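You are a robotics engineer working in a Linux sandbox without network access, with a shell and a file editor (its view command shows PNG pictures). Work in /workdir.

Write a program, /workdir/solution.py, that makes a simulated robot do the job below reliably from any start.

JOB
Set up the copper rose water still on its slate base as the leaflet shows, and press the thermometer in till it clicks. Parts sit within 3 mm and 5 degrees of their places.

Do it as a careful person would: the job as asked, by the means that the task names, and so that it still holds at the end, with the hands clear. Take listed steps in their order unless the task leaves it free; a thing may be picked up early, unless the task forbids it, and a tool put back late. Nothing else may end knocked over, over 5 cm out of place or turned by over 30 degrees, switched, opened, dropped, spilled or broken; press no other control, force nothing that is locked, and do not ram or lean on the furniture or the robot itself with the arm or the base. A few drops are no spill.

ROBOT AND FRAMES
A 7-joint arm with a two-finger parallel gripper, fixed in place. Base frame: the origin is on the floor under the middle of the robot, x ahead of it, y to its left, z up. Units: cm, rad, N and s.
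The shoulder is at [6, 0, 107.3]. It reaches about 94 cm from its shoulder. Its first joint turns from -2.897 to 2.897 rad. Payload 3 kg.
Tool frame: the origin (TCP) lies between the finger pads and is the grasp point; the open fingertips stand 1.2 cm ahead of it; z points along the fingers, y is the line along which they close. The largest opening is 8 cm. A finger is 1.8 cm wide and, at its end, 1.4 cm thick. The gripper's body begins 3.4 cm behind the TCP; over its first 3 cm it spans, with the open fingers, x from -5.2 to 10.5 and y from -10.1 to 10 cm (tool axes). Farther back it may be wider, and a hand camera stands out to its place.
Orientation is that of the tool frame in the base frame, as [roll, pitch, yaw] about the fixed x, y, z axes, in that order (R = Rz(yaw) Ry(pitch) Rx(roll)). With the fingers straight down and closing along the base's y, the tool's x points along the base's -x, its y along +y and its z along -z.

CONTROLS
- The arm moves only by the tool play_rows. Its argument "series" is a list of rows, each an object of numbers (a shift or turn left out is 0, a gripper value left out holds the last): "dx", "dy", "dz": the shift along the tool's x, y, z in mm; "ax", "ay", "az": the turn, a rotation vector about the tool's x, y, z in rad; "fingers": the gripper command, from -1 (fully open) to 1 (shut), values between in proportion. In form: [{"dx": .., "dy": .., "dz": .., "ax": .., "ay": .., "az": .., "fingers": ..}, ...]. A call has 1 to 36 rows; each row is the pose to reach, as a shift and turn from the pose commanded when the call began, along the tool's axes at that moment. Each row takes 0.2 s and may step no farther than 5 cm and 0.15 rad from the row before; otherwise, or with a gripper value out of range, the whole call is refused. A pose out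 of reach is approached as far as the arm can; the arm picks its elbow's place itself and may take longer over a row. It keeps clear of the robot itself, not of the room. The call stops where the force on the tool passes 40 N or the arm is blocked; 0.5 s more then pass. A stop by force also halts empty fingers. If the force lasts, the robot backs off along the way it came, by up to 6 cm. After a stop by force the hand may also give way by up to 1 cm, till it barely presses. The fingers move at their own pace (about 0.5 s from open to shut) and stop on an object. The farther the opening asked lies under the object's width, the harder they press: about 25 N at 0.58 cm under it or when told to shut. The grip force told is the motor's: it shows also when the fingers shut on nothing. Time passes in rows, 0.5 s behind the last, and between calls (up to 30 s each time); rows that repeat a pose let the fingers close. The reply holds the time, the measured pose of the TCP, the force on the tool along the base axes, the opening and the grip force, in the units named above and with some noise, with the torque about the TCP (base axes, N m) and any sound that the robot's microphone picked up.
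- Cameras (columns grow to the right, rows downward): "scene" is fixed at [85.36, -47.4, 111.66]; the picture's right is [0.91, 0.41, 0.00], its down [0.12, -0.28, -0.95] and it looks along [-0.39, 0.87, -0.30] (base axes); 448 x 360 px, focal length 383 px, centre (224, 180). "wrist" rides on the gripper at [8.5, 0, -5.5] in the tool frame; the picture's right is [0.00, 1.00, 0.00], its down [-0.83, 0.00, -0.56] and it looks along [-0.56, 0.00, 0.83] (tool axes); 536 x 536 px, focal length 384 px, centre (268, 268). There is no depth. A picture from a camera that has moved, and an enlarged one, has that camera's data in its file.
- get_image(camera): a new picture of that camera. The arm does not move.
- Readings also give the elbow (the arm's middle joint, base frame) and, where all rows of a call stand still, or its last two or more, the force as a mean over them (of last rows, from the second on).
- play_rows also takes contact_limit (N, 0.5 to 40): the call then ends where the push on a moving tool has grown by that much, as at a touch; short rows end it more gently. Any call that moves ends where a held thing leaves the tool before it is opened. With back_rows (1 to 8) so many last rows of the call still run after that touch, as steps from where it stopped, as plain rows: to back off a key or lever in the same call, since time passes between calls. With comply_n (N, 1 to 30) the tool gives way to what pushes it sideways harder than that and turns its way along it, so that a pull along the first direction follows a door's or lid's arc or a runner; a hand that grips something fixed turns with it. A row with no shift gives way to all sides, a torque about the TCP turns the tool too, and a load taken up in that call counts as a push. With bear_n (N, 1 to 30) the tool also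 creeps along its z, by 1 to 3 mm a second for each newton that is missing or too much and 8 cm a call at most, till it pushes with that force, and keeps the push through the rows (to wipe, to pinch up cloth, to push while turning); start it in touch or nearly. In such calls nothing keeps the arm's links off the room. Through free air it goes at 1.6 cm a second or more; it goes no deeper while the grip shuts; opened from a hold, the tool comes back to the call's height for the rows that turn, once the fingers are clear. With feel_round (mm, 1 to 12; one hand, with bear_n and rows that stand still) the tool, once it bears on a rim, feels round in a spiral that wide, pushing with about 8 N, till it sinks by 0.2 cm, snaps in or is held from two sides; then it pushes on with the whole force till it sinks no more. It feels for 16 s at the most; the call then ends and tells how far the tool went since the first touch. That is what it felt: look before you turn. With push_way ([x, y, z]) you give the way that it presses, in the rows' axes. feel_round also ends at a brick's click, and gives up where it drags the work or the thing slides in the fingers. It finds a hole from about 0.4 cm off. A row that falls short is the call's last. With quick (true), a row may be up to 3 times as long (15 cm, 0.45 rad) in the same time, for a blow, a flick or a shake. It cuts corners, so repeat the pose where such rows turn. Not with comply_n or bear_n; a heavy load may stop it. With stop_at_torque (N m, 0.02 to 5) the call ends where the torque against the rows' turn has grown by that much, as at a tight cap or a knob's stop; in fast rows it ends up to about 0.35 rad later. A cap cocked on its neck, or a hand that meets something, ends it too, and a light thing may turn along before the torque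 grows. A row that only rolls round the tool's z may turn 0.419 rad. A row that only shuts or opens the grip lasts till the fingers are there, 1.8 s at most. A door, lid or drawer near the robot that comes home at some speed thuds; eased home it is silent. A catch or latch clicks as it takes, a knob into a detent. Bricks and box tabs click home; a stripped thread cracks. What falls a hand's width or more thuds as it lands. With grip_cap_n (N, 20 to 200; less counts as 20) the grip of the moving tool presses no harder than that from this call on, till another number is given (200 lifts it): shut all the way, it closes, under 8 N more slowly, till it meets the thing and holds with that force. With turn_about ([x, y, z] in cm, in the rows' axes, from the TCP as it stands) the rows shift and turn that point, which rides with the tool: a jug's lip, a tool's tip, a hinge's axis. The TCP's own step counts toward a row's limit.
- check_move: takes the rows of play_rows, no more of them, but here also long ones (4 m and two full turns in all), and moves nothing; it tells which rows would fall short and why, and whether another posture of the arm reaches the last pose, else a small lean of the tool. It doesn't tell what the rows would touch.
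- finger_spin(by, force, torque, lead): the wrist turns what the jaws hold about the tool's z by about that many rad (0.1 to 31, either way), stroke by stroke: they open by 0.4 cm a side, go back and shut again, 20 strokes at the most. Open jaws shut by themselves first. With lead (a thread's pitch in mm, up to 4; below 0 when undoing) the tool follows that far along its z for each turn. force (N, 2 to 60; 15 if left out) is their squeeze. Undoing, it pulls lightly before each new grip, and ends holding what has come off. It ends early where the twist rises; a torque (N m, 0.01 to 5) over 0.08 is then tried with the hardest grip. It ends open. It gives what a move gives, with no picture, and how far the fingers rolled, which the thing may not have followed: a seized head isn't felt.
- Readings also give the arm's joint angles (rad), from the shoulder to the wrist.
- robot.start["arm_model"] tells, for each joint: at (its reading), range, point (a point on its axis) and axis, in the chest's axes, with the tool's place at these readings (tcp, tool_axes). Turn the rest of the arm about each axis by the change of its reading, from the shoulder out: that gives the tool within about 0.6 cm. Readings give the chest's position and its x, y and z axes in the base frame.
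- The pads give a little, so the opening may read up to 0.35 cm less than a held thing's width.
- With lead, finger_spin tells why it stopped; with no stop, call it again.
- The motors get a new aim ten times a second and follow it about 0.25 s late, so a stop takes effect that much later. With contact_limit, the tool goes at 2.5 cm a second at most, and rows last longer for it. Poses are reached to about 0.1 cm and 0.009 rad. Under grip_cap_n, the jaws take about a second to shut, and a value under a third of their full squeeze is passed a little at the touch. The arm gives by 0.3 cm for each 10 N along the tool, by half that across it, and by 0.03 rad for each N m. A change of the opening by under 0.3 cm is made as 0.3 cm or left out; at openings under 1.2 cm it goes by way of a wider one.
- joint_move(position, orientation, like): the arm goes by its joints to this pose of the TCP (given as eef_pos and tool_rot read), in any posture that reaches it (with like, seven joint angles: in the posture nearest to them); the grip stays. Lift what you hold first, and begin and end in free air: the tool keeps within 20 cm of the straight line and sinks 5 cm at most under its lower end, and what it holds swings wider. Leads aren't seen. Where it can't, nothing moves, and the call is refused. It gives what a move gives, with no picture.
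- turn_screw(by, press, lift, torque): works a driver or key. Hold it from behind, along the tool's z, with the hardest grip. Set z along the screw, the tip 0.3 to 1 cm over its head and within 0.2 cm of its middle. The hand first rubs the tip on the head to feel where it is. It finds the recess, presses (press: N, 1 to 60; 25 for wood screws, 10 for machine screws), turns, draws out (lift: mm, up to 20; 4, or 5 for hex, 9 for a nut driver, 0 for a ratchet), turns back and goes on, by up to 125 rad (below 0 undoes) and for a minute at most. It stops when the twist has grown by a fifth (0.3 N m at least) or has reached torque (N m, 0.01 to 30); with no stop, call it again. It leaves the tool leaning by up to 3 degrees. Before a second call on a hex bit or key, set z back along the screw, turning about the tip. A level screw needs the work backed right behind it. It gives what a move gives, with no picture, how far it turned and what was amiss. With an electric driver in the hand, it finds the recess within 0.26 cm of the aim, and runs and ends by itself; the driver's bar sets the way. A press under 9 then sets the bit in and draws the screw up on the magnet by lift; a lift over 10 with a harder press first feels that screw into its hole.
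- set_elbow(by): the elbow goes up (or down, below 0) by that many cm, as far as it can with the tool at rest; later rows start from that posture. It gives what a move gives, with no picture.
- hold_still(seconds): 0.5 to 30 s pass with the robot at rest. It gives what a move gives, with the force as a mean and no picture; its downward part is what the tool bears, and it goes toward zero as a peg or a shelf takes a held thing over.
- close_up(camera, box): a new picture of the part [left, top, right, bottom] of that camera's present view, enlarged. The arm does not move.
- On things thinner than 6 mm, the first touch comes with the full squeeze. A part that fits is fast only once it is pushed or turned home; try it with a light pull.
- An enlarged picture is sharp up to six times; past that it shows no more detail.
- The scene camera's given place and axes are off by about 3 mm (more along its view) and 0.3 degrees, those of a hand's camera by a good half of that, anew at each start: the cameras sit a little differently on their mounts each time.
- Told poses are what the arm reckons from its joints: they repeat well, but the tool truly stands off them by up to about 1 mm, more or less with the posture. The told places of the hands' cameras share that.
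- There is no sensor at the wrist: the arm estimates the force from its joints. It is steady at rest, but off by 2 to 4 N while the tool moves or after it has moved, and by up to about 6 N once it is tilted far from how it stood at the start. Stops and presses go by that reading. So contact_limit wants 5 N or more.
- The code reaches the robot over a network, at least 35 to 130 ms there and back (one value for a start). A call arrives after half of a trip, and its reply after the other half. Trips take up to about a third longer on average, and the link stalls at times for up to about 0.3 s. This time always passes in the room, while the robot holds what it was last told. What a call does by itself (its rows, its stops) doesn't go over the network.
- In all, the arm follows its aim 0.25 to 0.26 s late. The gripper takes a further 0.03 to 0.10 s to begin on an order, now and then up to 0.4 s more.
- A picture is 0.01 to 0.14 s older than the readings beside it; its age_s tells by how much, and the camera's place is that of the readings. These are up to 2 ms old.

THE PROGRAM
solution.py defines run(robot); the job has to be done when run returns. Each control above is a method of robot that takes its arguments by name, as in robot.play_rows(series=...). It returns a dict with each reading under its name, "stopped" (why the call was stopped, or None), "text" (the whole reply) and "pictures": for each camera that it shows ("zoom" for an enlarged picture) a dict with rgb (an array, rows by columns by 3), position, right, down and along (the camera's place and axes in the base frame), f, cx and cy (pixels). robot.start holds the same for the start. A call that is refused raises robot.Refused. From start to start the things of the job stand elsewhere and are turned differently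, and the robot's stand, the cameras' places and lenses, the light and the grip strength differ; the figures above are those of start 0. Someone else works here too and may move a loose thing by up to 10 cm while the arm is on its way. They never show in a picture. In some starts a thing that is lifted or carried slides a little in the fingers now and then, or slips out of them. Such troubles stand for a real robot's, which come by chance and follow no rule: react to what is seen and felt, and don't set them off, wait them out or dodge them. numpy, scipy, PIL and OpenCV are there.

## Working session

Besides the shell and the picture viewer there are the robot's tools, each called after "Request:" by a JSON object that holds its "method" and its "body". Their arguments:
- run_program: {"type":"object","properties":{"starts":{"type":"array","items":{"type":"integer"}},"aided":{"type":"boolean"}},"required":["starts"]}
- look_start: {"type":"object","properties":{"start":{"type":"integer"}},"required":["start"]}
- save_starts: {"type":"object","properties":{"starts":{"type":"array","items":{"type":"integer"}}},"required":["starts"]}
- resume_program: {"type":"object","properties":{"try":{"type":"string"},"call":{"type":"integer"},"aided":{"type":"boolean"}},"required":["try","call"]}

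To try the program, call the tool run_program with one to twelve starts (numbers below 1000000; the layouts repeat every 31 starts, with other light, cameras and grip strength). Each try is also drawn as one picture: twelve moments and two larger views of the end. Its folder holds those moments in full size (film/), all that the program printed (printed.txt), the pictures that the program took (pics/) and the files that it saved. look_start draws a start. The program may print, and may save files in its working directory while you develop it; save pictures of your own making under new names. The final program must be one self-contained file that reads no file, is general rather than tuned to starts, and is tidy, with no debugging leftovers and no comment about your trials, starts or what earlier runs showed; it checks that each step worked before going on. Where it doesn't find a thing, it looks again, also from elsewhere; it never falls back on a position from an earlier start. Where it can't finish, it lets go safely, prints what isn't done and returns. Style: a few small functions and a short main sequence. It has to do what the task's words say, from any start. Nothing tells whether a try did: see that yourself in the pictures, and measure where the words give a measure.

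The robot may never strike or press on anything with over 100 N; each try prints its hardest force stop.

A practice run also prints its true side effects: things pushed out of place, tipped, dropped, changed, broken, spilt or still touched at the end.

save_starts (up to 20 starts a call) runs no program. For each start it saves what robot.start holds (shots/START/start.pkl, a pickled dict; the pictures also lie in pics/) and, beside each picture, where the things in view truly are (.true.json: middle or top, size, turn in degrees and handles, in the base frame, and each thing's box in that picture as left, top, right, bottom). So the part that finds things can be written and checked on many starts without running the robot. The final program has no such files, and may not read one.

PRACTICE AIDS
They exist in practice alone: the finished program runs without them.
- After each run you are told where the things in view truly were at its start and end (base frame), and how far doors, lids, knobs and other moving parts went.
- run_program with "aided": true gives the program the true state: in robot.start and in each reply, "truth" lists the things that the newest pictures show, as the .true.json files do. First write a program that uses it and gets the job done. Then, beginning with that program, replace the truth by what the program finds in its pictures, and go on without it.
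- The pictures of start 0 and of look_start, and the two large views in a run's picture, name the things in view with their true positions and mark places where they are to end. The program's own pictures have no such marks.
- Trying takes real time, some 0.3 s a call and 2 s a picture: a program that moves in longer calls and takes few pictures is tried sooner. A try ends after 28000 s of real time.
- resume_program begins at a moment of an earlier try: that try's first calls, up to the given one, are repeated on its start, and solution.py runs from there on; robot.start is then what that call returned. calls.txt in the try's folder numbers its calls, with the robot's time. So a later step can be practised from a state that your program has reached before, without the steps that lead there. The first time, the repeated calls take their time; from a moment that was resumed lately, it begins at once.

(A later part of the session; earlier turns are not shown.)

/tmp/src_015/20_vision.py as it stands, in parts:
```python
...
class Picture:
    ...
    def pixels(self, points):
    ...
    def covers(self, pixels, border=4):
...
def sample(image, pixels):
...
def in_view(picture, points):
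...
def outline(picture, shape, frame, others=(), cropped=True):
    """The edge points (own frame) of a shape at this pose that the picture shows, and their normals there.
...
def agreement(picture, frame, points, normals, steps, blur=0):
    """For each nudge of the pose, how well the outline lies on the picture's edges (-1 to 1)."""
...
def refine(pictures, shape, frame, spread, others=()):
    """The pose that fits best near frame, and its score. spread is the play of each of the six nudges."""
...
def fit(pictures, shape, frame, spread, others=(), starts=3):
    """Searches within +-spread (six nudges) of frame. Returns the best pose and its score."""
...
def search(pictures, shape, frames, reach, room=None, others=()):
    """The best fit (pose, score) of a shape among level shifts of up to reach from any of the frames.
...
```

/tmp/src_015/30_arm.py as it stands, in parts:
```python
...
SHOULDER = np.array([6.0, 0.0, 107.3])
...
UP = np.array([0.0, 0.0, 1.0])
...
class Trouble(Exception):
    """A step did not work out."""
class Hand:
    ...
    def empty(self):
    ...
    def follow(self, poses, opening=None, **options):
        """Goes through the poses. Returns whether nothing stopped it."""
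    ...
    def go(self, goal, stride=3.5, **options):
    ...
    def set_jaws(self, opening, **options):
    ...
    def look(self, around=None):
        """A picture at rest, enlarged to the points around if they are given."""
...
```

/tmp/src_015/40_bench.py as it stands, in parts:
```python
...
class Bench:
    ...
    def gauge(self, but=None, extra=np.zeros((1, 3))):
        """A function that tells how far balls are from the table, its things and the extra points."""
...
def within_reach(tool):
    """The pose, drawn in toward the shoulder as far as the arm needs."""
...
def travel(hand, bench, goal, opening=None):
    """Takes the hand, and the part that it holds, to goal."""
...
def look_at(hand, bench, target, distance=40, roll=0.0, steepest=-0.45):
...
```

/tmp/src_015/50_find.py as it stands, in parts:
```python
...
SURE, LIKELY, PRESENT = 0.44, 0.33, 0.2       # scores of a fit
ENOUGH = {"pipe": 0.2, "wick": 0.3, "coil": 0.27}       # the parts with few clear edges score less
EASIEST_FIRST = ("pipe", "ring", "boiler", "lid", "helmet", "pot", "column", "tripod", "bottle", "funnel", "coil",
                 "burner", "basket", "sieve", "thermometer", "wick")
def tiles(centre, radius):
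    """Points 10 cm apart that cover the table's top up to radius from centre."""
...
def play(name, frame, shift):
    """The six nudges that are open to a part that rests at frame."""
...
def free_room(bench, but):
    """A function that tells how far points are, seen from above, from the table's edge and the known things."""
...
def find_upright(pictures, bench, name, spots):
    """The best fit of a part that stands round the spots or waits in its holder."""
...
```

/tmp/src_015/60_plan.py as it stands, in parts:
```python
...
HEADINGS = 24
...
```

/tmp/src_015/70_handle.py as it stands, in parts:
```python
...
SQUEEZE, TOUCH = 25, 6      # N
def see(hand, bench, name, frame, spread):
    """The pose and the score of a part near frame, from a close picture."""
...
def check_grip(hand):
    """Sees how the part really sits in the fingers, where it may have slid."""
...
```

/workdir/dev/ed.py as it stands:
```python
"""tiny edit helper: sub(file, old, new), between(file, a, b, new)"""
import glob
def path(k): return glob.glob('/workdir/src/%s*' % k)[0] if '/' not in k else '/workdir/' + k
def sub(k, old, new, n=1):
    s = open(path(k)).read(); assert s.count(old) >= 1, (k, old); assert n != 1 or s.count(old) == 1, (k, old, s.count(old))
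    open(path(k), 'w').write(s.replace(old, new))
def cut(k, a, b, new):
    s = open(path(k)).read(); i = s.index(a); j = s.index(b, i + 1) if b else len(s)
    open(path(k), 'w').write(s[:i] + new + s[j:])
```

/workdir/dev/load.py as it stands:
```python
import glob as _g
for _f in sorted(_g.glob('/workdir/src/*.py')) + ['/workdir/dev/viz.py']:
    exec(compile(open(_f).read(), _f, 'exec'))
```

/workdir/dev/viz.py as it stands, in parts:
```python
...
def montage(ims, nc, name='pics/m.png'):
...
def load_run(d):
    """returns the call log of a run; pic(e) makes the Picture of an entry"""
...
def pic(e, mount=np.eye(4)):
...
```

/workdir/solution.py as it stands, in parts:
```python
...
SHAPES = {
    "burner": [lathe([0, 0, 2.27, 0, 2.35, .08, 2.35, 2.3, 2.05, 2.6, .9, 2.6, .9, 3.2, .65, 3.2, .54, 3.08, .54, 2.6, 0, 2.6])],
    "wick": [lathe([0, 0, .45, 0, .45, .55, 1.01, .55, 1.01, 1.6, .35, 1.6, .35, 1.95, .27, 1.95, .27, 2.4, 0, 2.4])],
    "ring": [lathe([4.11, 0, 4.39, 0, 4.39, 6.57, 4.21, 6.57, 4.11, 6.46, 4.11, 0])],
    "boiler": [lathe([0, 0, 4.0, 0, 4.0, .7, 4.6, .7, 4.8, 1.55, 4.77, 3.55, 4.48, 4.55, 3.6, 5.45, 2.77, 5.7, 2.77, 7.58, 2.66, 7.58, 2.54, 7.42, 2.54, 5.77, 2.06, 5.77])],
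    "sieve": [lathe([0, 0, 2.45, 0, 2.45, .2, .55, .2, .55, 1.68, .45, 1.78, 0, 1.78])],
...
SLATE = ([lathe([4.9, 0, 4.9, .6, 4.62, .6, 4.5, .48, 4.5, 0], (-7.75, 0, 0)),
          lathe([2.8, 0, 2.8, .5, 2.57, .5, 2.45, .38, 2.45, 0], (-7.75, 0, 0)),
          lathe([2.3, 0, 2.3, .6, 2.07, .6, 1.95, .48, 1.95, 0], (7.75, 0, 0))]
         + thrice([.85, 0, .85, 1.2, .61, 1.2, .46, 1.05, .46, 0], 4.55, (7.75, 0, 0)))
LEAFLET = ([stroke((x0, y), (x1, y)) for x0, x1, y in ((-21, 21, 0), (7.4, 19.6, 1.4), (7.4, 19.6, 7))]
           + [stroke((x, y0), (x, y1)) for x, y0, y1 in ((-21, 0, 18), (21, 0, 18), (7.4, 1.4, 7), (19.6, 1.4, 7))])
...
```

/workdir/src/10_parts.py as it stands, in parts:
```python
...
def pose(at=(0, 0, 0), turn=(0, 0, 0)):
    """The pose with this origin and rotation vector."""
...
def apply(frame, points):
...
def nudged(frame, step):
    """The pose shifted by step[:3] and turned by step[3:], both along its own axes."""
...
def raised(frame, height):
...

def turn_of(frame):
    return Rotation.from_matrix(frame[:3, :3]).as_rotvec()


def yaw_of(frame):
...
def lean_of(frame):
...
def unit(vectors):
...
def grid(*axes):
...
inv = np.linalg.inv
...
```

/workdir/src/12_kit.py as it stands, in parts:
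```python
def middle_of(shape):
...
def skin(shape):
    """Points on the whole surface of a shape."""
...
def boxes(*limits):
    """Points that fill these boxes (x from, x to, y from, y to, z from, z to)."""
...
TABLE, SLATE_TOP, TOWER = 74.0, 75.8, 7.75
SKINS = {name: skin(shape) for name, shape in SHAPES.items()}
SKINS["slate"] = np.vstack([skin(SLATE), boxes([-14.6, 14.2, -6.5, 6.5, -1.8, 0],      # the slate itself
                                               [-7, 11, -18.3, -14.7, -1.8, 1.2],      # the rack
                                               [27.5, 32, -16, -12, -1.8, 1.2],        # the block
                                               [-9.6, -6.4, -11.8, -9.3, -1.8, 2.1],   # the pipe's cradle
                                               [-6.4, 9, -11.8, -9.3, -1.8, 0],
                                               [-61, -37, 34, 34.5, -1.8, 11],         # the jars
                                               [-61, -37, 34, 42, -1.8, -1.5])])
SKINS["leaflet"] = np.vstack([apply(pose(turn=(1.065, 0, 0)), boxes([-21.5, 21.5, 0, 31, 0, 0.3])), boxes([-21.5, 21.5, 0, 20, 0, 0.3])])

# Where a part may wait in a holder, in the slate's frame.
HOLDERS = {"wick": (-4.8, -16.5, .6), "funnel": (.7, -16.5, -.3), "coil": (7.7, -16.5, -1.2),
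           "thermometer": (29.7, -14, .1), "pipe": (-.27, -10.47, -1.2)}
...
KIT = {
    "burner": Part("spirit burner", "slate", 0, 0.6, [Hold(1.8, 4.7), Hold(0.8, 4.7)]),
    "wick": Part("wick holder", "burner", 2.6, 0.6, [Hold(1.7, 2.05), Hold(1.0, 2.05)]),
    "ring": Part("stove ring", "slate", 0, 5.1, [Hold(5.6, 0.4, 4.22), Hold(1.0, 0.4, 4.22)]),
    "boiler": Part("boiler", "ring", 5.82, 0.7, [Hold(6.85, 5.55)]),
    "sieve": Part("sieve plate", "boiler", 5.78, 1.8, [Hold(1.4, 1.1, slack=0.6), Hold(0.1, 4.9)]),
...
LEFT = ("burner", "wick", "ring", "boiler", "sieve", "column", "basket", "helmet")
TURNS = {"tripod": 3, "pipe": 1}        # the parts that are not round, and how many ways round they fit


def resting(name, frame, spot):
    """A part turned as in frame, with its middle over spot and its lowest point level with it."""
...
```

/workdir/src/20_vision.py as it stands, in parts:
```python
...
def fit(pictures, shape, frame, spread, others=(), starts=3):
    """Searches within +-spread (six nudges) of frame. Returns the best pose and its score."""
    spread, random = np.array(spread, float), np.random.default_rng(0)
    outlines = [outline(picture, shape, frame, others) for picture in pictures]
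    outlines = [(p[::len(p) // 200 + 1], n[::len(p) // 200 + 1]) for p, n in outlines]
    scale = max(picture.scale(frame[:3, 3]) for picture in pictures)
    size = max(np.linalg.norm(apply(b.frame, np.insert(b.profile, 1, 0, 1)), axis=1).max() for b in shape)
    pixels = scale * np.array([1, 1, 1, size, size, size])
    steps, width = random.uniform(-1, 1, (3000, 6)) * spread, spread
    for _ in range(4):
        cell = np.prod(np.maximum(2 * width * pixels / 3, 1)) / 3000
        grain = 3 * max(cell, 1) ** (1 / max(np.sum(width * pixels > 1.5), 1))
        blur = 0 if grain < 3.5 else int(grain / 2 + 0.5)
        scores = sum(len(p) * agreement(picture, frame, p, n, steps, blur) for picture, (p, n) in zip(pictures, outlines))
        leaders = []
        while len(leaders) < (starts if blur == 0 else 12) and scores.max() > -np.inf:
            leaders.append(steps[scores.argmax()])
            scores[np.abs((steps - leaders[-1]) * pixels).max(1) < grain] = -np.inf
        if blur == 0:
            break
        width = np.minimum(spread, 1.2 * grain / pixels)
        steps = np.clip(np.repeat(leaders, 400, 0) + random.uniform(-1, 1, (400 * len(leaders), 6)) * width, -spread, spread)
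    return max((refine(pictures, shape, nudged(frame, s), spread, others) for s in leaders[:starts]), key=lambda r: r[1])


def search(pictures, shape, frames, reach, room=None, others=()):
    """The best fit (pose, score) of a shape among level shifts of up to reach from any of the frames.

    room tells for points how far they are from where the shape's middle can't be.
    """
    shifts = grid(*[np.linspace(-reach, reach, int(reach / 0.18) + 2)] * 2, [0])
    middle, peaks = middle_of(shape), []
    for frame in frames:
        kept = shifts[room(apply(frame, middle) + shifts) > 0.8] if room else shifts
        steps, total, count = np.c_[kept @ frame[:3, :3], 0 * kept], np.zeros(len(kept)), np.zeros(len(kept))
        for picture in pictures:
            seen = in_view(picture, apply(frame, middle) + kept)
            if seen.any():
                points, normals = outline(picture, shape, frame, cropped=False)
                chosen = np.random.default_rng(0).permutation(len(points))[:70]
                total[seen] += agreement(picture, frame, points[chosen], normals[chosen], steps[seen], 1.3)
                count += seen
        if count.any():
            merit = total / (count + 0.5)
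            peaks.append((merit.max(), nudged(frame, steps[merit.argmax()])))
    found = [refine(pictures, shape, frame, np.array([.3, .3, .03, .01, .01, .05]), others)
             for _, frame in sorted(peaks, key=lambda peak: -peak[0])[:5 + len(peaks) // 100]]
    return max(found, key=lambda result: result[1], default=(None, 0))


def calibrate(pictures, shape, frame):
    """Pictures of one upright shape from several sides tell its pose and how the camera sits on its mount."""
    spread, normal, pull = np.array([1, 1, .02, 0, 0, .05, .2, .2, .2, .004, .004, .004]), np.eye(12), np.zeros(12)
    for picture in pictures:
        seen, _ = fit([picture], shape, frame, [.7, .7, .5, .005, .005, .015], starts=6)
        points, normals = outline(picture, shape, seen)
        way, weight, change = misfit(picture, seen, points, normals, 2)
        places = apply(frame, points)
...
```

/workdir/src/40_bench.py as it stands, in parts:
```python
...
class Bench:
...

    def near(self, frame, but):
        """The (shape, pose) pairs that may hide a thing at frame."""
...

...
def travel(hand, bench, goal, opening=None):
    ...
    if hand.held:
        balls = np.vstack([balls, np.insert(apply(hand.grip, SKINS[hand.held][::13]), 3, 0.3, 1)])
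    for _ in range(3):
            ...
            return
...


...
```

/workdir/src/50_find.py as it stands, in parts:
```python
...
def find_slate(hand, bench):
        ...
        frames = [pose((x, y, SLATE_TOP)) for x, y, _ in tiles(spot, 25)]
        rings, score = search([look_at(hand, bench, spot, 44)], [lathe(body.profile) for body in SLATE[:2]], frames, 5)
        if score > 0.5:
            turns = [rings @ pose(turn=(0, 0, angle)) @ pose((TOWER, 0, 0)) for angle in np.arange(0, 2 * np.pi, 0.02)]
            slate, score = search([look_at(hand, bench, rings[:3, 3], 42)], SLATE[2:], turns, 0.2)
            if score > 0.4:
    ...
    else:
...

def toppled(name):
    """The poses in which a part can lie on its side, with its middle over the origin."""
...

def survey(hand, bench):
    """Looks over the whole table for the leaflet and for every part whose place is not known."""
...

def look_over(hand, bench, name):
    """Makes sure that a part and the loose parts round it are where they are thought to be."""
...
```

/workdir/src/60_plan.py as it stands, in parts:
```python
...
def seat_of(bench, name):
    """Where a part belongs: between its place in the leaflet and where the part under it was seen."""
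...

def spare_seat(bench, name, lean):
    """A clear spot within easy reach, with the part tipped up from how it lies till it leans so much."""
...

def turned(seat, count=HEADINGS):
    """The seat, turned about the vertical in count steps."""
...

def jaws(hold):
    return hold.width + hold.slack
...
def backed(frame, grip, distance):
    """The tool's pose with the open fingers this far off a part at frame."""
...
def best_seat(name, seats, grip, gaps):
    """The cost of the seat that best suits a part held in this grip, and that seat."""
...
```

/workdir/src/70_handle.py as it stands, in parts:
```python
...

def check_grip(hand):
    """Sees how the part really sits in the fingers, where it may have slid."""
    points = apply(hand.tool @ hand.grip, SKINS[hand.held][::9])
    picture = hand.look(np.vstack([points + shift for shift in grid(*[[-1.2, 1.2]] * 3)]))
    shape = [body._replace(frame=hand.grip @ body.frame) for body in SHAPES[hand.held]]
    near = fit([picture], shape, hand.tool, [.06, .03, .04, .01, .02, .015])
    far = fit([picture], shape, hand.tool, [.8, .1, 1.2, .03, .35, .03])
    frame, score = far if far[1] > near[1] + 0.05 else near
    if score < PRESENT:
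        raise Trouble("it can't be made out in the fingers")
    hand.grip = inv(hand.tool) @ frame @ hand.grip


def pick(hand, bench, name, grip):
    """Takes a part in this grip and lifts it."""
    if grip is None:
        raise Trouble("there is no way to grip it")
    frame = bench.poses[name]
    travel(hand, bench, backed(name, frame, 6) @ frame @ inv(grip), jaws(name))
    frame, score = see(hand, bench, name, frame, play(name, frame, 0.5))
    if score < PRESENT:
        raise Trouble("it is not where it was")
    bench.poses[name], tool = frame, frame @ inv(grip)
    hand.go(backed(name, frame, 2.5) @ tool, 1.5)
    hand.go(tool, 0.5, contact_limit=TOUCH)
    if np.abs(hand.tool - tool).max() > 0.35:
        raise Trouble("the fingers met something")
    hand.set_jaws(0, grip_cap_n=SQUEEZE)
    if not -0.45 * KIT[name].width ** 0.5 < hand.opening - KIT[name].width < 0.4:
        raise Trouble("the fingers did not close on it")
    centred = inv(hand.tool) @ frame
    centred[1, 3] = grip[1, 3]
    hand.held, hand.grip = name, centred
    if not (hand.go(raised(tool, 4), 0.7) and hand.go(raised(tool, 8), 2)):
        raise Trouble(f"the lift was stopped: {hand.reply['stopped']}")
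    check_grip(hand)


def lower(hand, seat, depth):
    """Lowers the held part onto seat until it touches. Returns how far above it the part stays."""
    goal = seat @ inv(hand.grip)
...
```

View /workdir/pics/m.png

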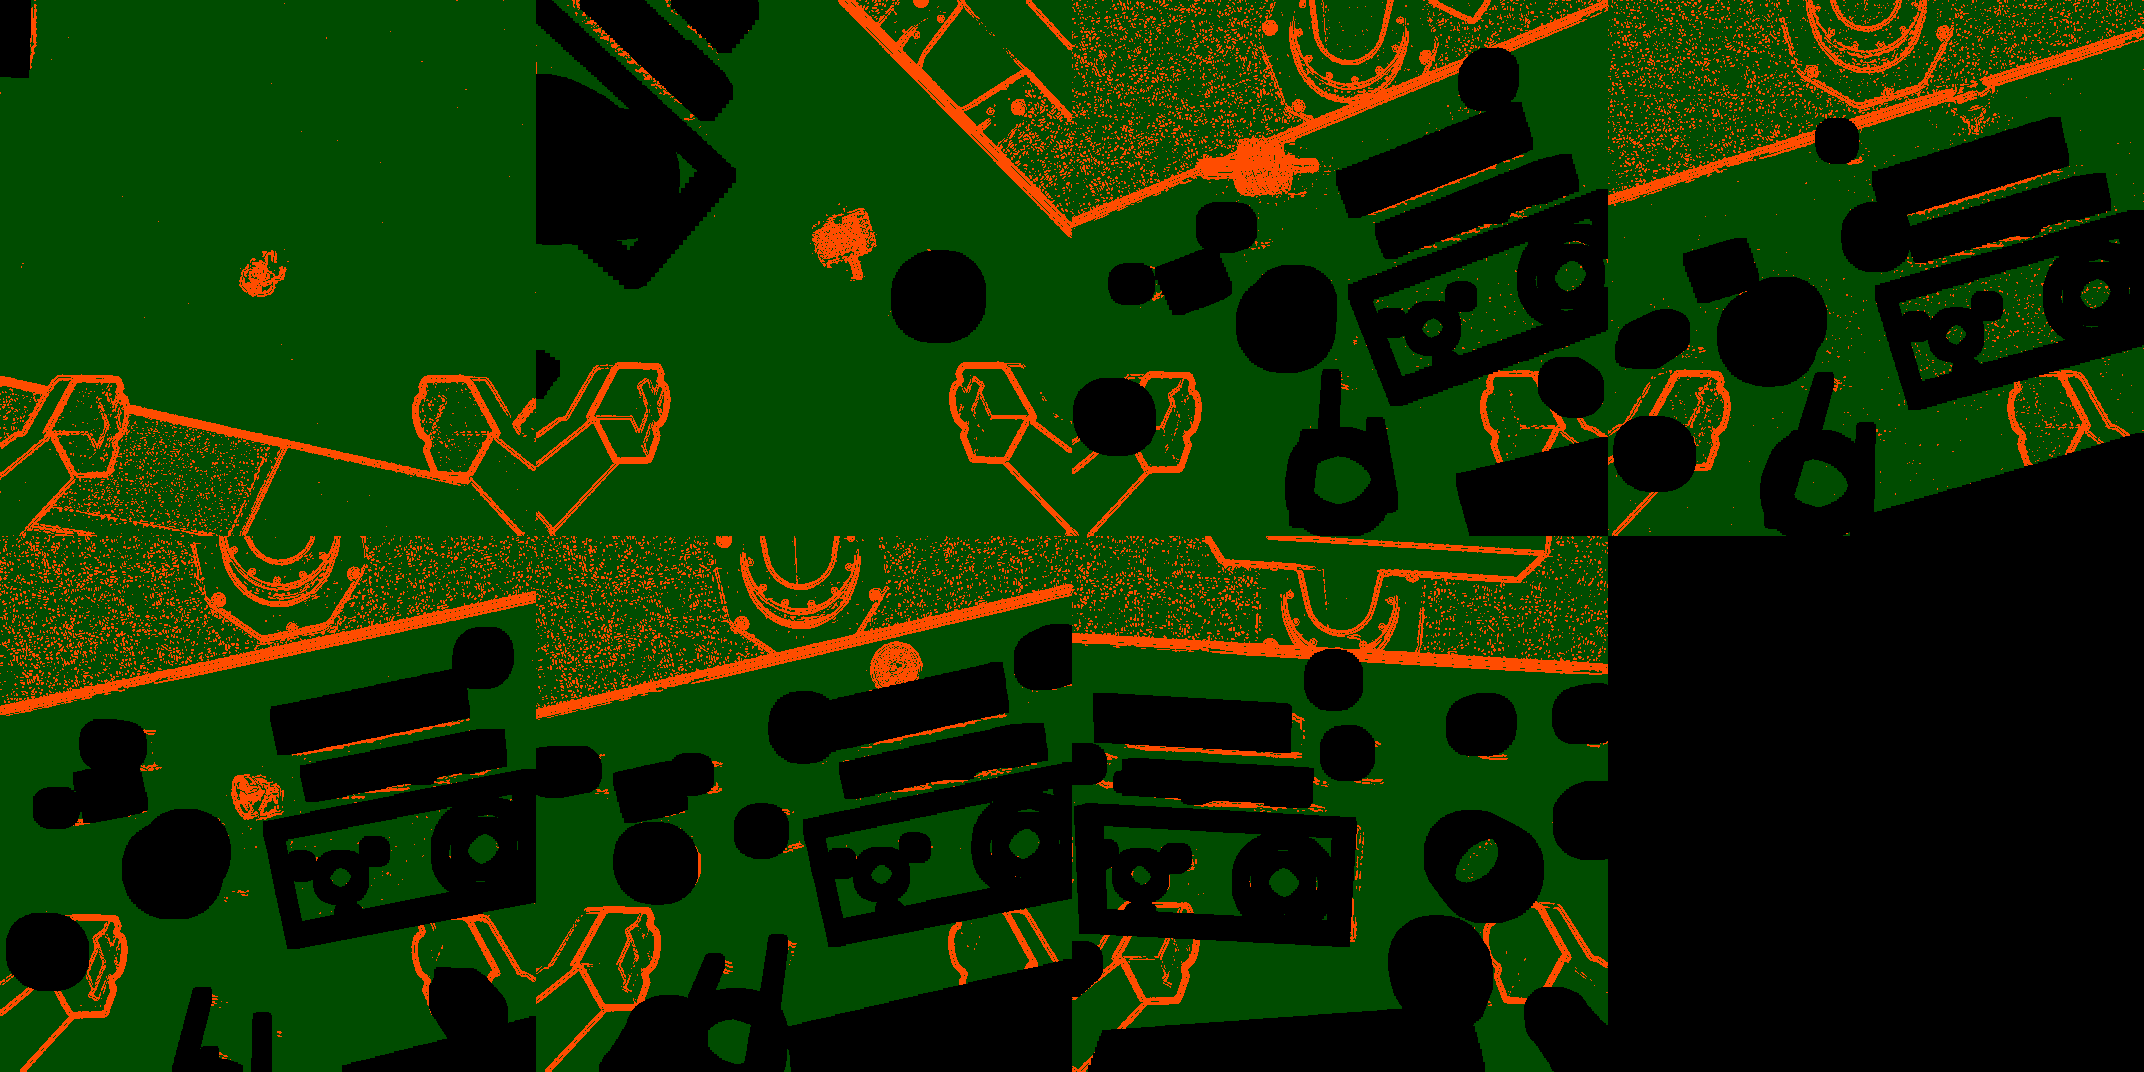

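```bash
cd /workdir && cat > dev/f2.py <<'EOF'
exec(open('/workdir/dev/load.py').read())
L = load_run('runs/015_start8'); S = [e for e in L if 'poses' in e][0]; sl = S['poses']['slate']
P = [pic(e, S['mount']) for e in L if e['name'] == 'get_image' and e['n'] < S['n']]
B_ = [[-14.6, 14.2, -6.5, 6.5, -1.8, 0], [-7, 11, -18.5, -14.5, -1.8, 1.2], [27.5, 32, -16.2, -11.8, -1.8, 1.2], [-9.4, -6.6, -11.9, -9.1, -1.8, 2.1], [6.1, 8.9, -11.9, -9.1, -1.8, 0], [-9.4, 8.9, -11.9, -9.1, -1.8, -1.0]]
ims = []
c = apply(sl, [5, -12, 0]); P.sort(key=lambda p: np.linalg.norm(p.pixels(c) - 268))
for p in P[:6:2] + [min(P, key=lambda p: np.linalg.norm(p.pixels(apply(sl, [30, -14, 0])) - 268))]:
    im = cv2.resize(p.raw, None, fx=3, fy=3, interpolation=cv2.INTER_CUBIC)
    for b in B_:
        C = np.array([[x, y, z] for x in b[:2] for y in b[2:4] for z in b[4:]]); U = (p.pixels(apply(sl, C)) + .5) * 3
        for i in range(8):
            for j in (1, 2, 4):
                if i < i ^ j: cv2.line(im, tuple(U[i].astype(int).tolist()), tuple(U[i ^ j].astype(int).tolist()), (0, 255, 255), 1)
    u = ((p.pixels(c if len(ims) < 3 else apply(sl, [25, -12, 0])) + .5) * 3).astype(int).clip(450, 1608 - 450); ims.append(im[u[1] - 400:u[1] + 400, u[0] - 450:u[0] + 450])
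montage(ims, 2)
EOF
python3 dev/f2.py
```

```text
(no output)
```

View /workdir/pics/m.png

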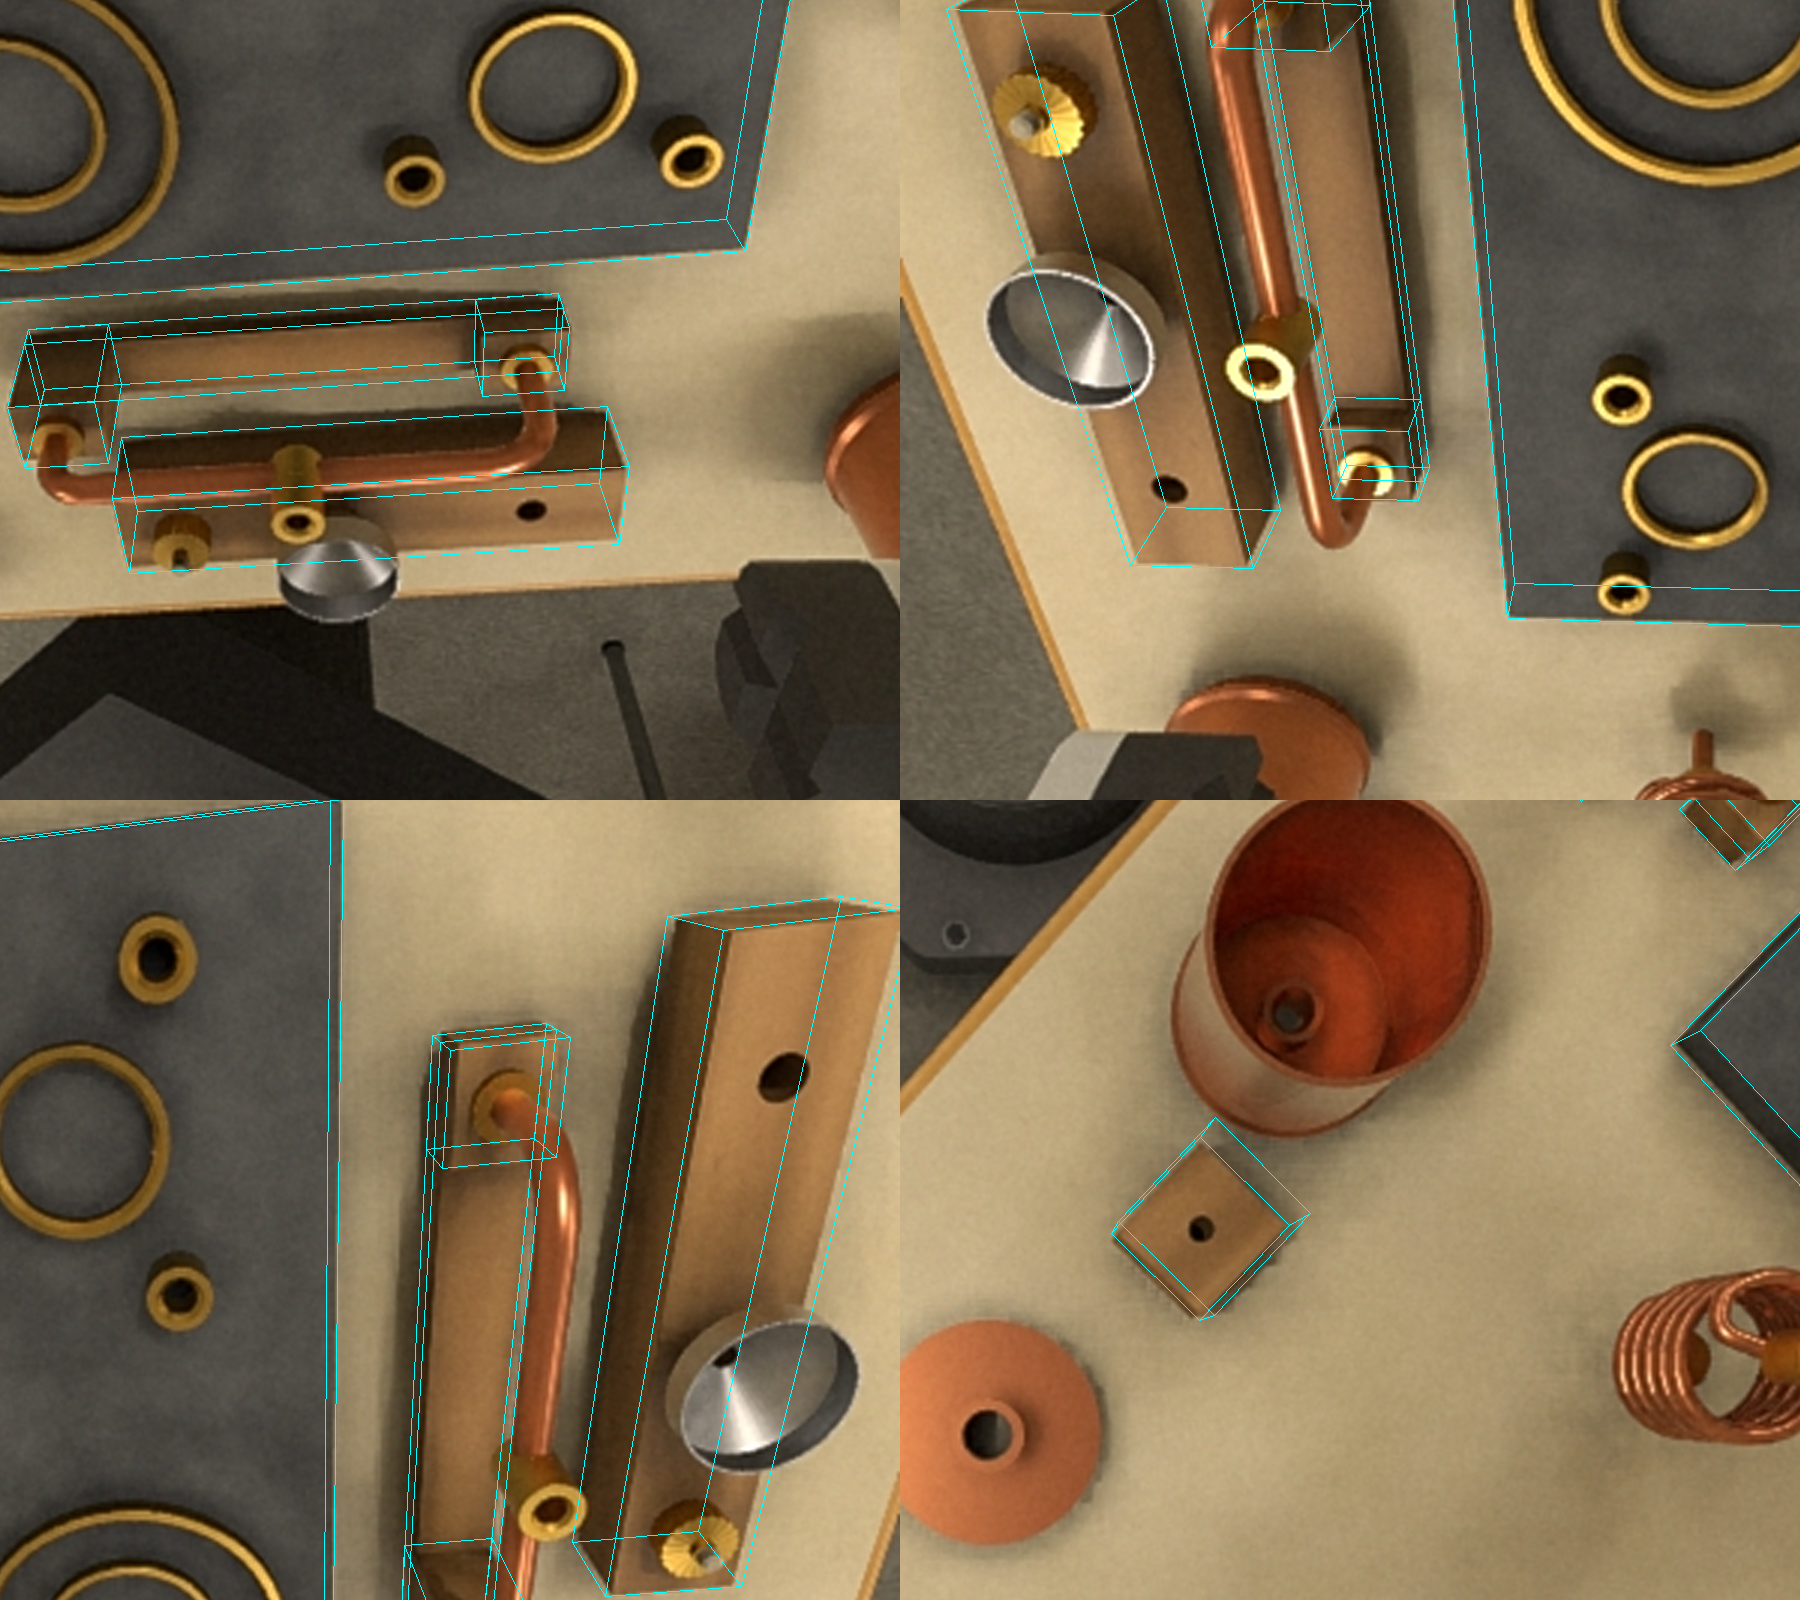

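```bash
cd /workdir && python3 - <<'EOF'
import sys; sys.path.insert(0, '/workdir/dev')
from ed import *
cut('12', 'SKINS["slate"]', 'SKINS["leaflet"]', '''SKINS["slate"] = np.vstack([skin(SLATE), boxes([-14.6, 14.2, -6.5, 6.5, -1.8, 0],      # the slate itself
                                               [-7, 11, -18.5, -14.5, -1.8, 1.2],      # the rack
                                               [27.6, 31.8, -16.1, -11.9, -1.8, 0.7],  # the block
                                               [-9.4, 8.9, -11.9, -9.1, -1.8, -1],     # the pipe's cradle
                                               [-9.4, -6.6, -11.9, -9.1, -1, 2.1],
                                               [6.1, 8.9, -11.9, -9.1, -1, 0],
                                               [-61, -37, 34, 34.5, -1.8, 11],         # the jars
                                               [-61, -37, 34, 42, -1.8, -1.5])])
''')
sub('12', '''# the parts that are not round, and how many ways round they fit
''', '''# the parts that are not round, and how many ways round they fit
RESTS = {"tripod": [(0, 0, 0), (1.44, 0, 0), (np.pi, 0, 0)], "pipe": [(0, 0, 0), (np.pi / 2, 0, 0), (-np.pi / 2, 0, 0)]}
''')
cut('20', 'def search', 'def calibrate', '''def search(pictures, shape, frames, shifts, spread=(.3, .3, .03, .01, .01, .05), room=None, others=()):
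    """The best fit (pose, score) of a shape among these shifts of any of the frames.

    room tells for points how far they are from where the shape's middle can't be.
    """
    middle, peaks = middle_of(shape), []
    for frame in frames:
        kept = shifts[room(apply(frame, middle) + shifts) > 0.8] if room else shifts
        steps, total, count = np.c_[kept @ frame[:3, :3], 0 * kept], np.zeros(len(kept)), np.zeros(len(kept))
        for picture in pictures:
            seen = in_view(picture, apply(frame, middle) + kept)
            if seen.any():
                points, normals = outline(picture, shape, frame, cropped=False)
                chosen = np.random.default_rng(0).permutation(len(points))[:70]
                total[seen] += agreement(picture, frame, points[chosen], normals[chosen], steps[seen], 1.3)
                count += seen
        if count.any():
            merit = total / (count + 0.5)
            peaks.append((merit.max(), nudged(frame, steps[merit.argmax()])))
    peaks = sorted(peaks, key=lambda peak: -peak[0])[:8 + len(peaks) // 100]
    return best_of(refine(pictures, shape, frame, np.array(spread), others) for _, frame in peaks)


def level(reach, rises=(0,)):
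    """Shifts to search: sideways by up to reach, at each of the rises."""
    return grid(*[np.linspace(-reach, reach, int(reach / 0.18) + 2)] * 2, rises)


def best_of(results):
    return max(results, key=lambda result: result[1], default=(None, 0))


''')
sub('20', "    return max((refine(pictures, shape, nudged(frame, s), spread, others) for s in leaders[:starts]), key=lambda r: r[1])", "    return best_of(refine(pictures, shape, nudged(frame, step), spread, others) for step in leaders[:starts])")
sub('40', "np.insert(apply(hand.grip, SKINS", "np.insert(apply(hand.grip.part, SKINS")
sub('50', "for body in SLATE[:2]], frames, 5)", "for body in SLATE[:2]], frames, level(5))")
sub('50', "SLATE[2:], turns, 0.2)", "SLATE[2:], turns, level(0.2))")
cut('50', 'def toppled', 'def look_over', '''def find_upright(pictures, bench, name):
    """The best fit of a part that stands on the table or waits in its holder."""
    shape, slate, room, found = SHAPES[name], bench.poses["slate"], free_room(bench, name), []
    frames = [pose(spot) for spot in tiles(slate[:3, 3], 65)]
    if name == "tripod":
        ring, score = search(pictures, shape[:1], frames, level(5), room=room)
        found.append(search(pictures, shape, [ring @ pose(turn=(0, 0, a)) for a in np.arange(0, 2.1, 0.07) if score], level(0.4)))
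    elif name != "pipe":
        found.append(search(pictures, shape, frames, level(5), room=room))
    if name in HOLDERS:
        found.append(search(pictures, shape, [slate @ pose(HOLDERS[name])], level(0.3)))
    return best_of(found)


def find_tumbled(pictures, bench, name, spot):
    """The best fit of a part that rests near spot any way up, perhaps on something."""
    shape, frames = SHAPES[name], []
    step = 0.45 / np.linalg.norm(SKINS[name] - middle_of(shape), axis=1).max()
    for tilt in RESTS.get(name) or grid([0], np.arange(0, np.pi + step / 2, step), [0]):
        count = 2 * np.pi / step * (1 if name in TURNS else abs(np.sin(tilt[1])))
        frames += turned(resting(name, pose(turn=tilt), spot), int(count) + 1, spot)
    on_table = spot[2] < TABLE + 0.3 and free_room(bench, name)(spot[None], 5)[0] > 4.5
    return search(pictures, shape, frames, level(2.4, [0] if on_table else np.arange(0, 3.1, 0.6)),
                  [.3, .3, .3, .1, .1, .1 * (name in TURNS)], others=bench.near(pose(spot), name))


def strays(pictures, bench):
    """Spots on the table where the pictures show sharp detail that is no known thing: the plainest first."""
    slate, xs, ys = bench.poses["slate"], np.arange(-63.5, 63.5, 0.25), np.arange(-23.3, 42, 0.25)
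    spots, sums = apply(slate, grid(xs, ys, [TABLE - SLATE_TOP])), np.zeros((len(ys), len(xs), 2))
    known = np.vstack([apply(place, SKINS[name]) for name, place in bench.poses.items()])
    known = known[np.any(np.abs(apply(inv(slate), known) + UP) > [13.8, 6.1, 1.05], 1)]       # all but the slate's top
    for picture in pictures:
        free, pixels = np.ones(picture.rgb.shape[:2], np.float32), picture.pixels(known)
        free[tuple(pixels[picture.covers(pixels, 0)].astype(int).T[::-1])] = 0
        free = cv2.erode(free, np.ones((int(1.7 * picture.focal / (picture.camera[2, 3] - TABLE)) | 1,) * 2))
        smooth = cv2.GaussianBlur(picture.rgb, (0, 0), 1.5)
        sharp = np.linalg.norm(picture.rgb - smooth, axis=2) > 2.1 + 0.017 * smooth.mean(2)
        seen = (in_view(picture, spots) & in_view(picture, spots + 2 * UP)).reshape(len(ys), -1, 1)
        sums += seen * sample(np.dstack([sharp * free, free]), picture.pixels(spots).reshape(len(ys), -1, 2))
    sharp, free = cv2.GaussianBlur(sums, (0, 0), 5).reshape(-1, 2).T
    merit, found = sharp / (free + 0.5), []
    while len(found) < 4 and merit.max() > 0.08:
        found.append(spots[merit.argmax()])
        merit[np.linalg.norm(spots - found[-1], axis=1) < 4] = 0
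    return found


def hunt(hand, bench, spots):
    """Looks closely at the spots, from three sides, until every missing part is found."""
    best = {name: (None, 0) for name in KIT if name not in bench.poses}
    for spot in spots:
        if missing := [name for name in best if name not in bench.poses]:
            pictures = [look_at(hand, bench, spot + 2 * UP, 28, *view) for view in ((-1.1, 0), (0.1, -0.45), (1.3, 0))]
            name = max(missing, key=lambda name: (found := find_tumbled(pictures, bench, name, spot))[1])
    

def survey(hand, bench):
    """Looks over the whole table for the leaflet and for every part whose place is not known."""
    slate = bench.poses["slate"]
    for xs, ys, distance in (((-39, -13, 13, 39), (-14, 12), 40), ((-46, -23, 0, 23, 46), (-18, 1, 20), 33)):
        if bench.missing():
            spots = [(x, y, 0) for k, y in enumerate(ys) for x in xs[::(-1) ** k]]
            pictures = [look_at(hand, bench, spot, distance) for spot in apply(slate, spots)]
            turns = [slate @ pose((0, 24, -1.8), (0, 0, angle)) for angle in np.arange(-0.4, 0.41, 0.025)]
            bench.poses["leaflet"], _ = search(pictures, LEAFLET, turns, level(14))
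            for needed in (SURE, LIKELY):
                for name in sorted(bench.missing(), key=EASIEST_FIRST.index):
                    frame, score = find_upright(pictures, bench, name)
                    if score > min(needed, ENOUGH.get(name, 1)):
                        bench.poses[name] = frame
            hunt(hand, bench, strays(pictures, bench))


def find_again(hand, bench, name):
    """Looks for a part where it was last, round about there, on its seat, and then over the whole table."""
    last = bench.poses.pop(name)
    spot = np.r_[apply(last, middle_of(SHAPES[name]))[:2], apply(last, SKINS[name])[:, 2].min().clip(TABLE)]
    pictures = [look_at(hand, bench, spot, 38, roll) for roll in (-0.7, 0.7)]
    seats = [seat_of(bench, name)[:3, 3]] if KIT[name].on in bench.done + ["slate"] else []
    hunt(hand, bench, [spot, *strays(pictures, bench), *seats])
    survey(hand, bench)


''')
cut('50', 'def hunt', 'def survey', '''def hunt(hand, bench, spots):
    """Looks closely at the spots, from three sides, until the missing parts are found."""
    fits = []
    for spot in spots:
        if bench.missing():
            pictures = [look_at(hand, bench, spot + 2 * UP, 28, *view) for view in ((-1.1, 0), (0.1, -0.45), (1.3, 0))]
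            name, frame, score = max(((name, *find_tumbled(pictures, bench, name, spot)) for name in bench.missing()),
                                     key=lambda found: found[2])
            fits.append((name, frame, score))
            if score > SURE:
                bench.poses[name] = frame
    for name, frame, score in sorted(fits, key=lambda found: -found[2]):
        if score > min(LIKELY, ENOUGH.get(name, 1)):
            bench.poses.setdefault(name, frame)


''')
sub('40', '''    def near(self''', '''    def missing(self):
        return [name for name in KIT if name not in self.poses]

    def near(self''')
cut('60', 'def turned', 'def jaws', '')
sub('10', '''def turn_of(frame):''', '''def turned(frame, count, about):
    """The pose, turned in count steps round the vertical through about."""
    return [pose(about, (0, 0, 2 * np.pi * k / count)) @ pose(-about) @ frame for k in range(count)]


def turn_of(frame):''')
cut('60', 'def spare_seat', 'def jaws', '''def seats_of(bench, name):
    """The turns of a part's seat that are all alike."""
    seat = seat_of(bench, name)
    return turned(seat, TURNS.get(name, HEADINGS), seat[:3, 3])


def spare_seats(bench, name, lean):
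    """Poses on a clear spot within easy reach, with the part tipped up from how it lies till it leans so much."""
    spots = apply(bench.poses["slate"], grid(np.arange(-50, 51, 2), np.arange(-20, 21, 2), [TABLE - SLATE_TOP]))
    stretch = np.abs(np.linalg.norm((spots - SHOULDER)[:, :2], axis=1) - 54)
    spot = spots[np.argmax(free_room(bench, name)(spots, 12) - 0.5 * np.maximum(stretch - 12, 0))]
    frame = bench.poses[name]
    tipped = pose(turn=unit(np.cross(frame[:3, 2], UP)) * (lean_of(frame) - lean)) @ frame
    return turned(resting(name, tipped, spot), HEADINGS, spot)


''')
cut('70', 'def check_grip', None, '''def check_grip(hand):
    """Sees how the part really sits in the fingers, where it may have slid."""
    points = apply(hand.tool @ hand.grip.part, SKINS[hand.held][::9])
    picture = hand.look(np.vstack([points + shift for shift in grid(*[[-1.2, 1.2]] * 3)]))
    shape = [body._replace(frame=hand.grip.part @ body.frame) for body in SHAPES[hand.held]]
    near = fit([picture], shape, hand.tool, [.06, .03, .04, .01, .02, .015])
    far = fit([picture], shape, hand.tool, [.8, .1, 1.2, .03, .35, .03])
    frame, score = far if far[1] > near[1] + 0.05 else near
    if score < PRESENT:
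        raise Trouble("it can't be made out in the fingers")
    hand.grip = hand.grip._replace(part=inv(hand.tool) @ frame @ hand.grip.part)


def grasp(hand, bench, name, grip):
    """Takes a last look at a part from just above it, and closes the fingers on it."""
    frame, width = bench.poses[name], grip.hold.width
    travel(hand, bench, backed(frame, grip, 6), jaws(grip.hold))
    frame, score = see(hand, bench, name, frame, play(name, frame, 0.5))
    if score < PRESENT:
        raise Trouble("it is not where it was")
    bench.poses[name], tool = frame, backed(frame, grip, 0)
    hand.go(backed(frame, grip, 2.5), 1.5)
    hand.go(tool, 0.5, contact_limit=TOUCH)
    if np.abs(hand.tool - tool).max() > 0.35:
        raise Trouble("the fingers met something")
    hand.set_jaws(0, grip_cap_n=SQUEEZE)
    if not -0.45 * width ** 0.5 < hand.opening - width < 0.4:
        raise Trouble("the fingers did not close on it")
    centred = inv(hand.tool) @ frame
    centred[1, 3] += grip.part[1, 3] - centred[1, 3] + (grip.part - centred)[1, 2] * grip.hold.height
    hand.held, hand.grip = name, grip._replace(part=centred)


def pick(hand, bench, name, grip):
    grasp(hand, bench, name, grip)
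    tool = hand.aim
    if not (hand.go(raised(tool, 4), 0.7) and hand.go(raised(tool, 8), 2)):
        raise Trouble(f"the lift was stopped: {hand.reply['stopped']}")
    check_grip(hand)


def carry(hand, bench, seats, depth):
    """Brings the held part over the seat that suits its grip best. Returns that seat."""
    cost, seat = best_seat(hand.held, seats, hand.grip, bench.gauge(hand.held))
    if cost == np.inf:
        raise Trouble("it can't be set down as it is held")
    travel(hand, bench, raised(seat, depth + 2.5) @ inv(hand.grip.part))
    check_grip(hand)
    return seat


def above(hand, seat):
    """How far the held part is above seat."""
    return (hand.tool - seat @ inv(hand.grip.part))[2, 3]


def lower(hand, seat, depth):
    """Lowers the held part onto seat until it touches."""
    goal = seat @ inv(hand.grip.part)
    heights = [h for h in (depth + 0.3, 1.6) if h <= depth + 0.3]
    if all(hand.go(raised(goal, h), 0.5 if h > depth else 0.3, contact_limit=TOUCH) for h in heights):
        hand.go(raised(goal, -0.05), 0.15, contact_limit=TOUCH)


def set_in(hand, seat, depth):
    """Sets the held part into its seat, trying a little to each side if it catches."""
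    for k in range(12):
        lower(hand, pose(0.075 * np.sqrt(k) * np.array([np.cos(2.4 * k), np.sin(2.4 * k), 0])) @ seat, depth)
        if above(hand, seat) < 0.25:
            return
        hand.go(raised(seat, depth + 1) @ inv(hand.grip.part), 0.7)
        check_grip(hand)
    raise Trouble("it does not go in")


def press_in(hand, seat):
    """Feels for the socket with the thermometer's stem, then presses harder and harder until it clicks."""
    goal, down = seat @ inv(hand.grip.part), [float(x) for x in -hand.tool[2, :3]]
    hand.set_jaws(0, grip_cap_n=70)
    if above(hand, seat) > STEM_IN:
        lower(hand, seat, KIT["thermometer"].depth)
    if above(hand, seat) > STEM_IN:
        hand.follow([hand.aim] * 4, bear_n=10, feel_round=3, push_way=down)
    if above(hand, seat) > STEM_IN:
        raise Trouble("it does not go in")
    hand.go(raised(goal, above(hand, seat)))
    for force in (10, 17, 24, 30):
        if not hand.clicked:
            hand.follow([hand.aim] * 8, bear_n=force, push_way=down)
    hand.go(raised(hand.aim, 0.025 * hand.reply["ft_force"][2]))
    hand.go(raised(goal, above(hand, seat)))


def let_go(hand, bench):
    frame, grip = hand.tool @ hand.grip.part, hand.grip
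    bench.poses[hand.held], hand.held = frame, None
    hand.set_jaws(max(jaws(grip.hold), hand.opening + 0.6))
    back = hand.aim @ inv(backed(frame, grip, 0))
    hand.follow([back @ backed(frame, grip, distance) for distance in (0.4, 1, 1.7, 2.5, 4, 6, 6)])


def check_seat(hand, bench, name):
    """Sees that the part just let go sits where it belongs, and notes its place for the parts to come."""
    seat, top = seat_of(bench, name), KIT[name].holds[0].height * UP
    guess = pose(seat[:3, 3], (0, 0, yaw_of(bench.poses[name])))
    frame, score = see(hand, bench, name, guess, [.15, .15, .15, .03, .03, .02 * (name in TURNS)])
    offset = apply(frame, top) - apply(seat, top)
    if score < PRESENT or np.abs(offset).max() > 0.27 or lean_of(frame) > 0.07:
        raise Trouble("it does not sit in its place")
    if name == "thermometer" and not hand.clicked:
        raise Trouble("it has not clicked")
    bench.poses[name] = pose(seat[:3, 3] + offset * [1, 1, 0], (0, 0, yaw_of(frame)))
    bench.done.append(name)


def recover(hand, bench):
    """Frees the hand after trouble. A part that is still held goes back where it was; a lost one has fallen."""
    if hand.held:
        try:
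            hand.go(within_reach(raised(hand.tool, 3)), 1)
            travel(hand, bench, raised(bench.poses[hand.held], 5) @ inv(hand.grip.part))
            lower(hand, bench.poses[hand.held], 4)
        except Trouble:
            if not hand.empty():
                hand.robot.play_rows(series=[])
        fallen = hand.empty()
    hand.set_jaws(hand.opening + 0.6)
    hand.go(within_reach(raised(hand.tool, 6)), 1)


''')
EOF
```

```text
(no output)
```

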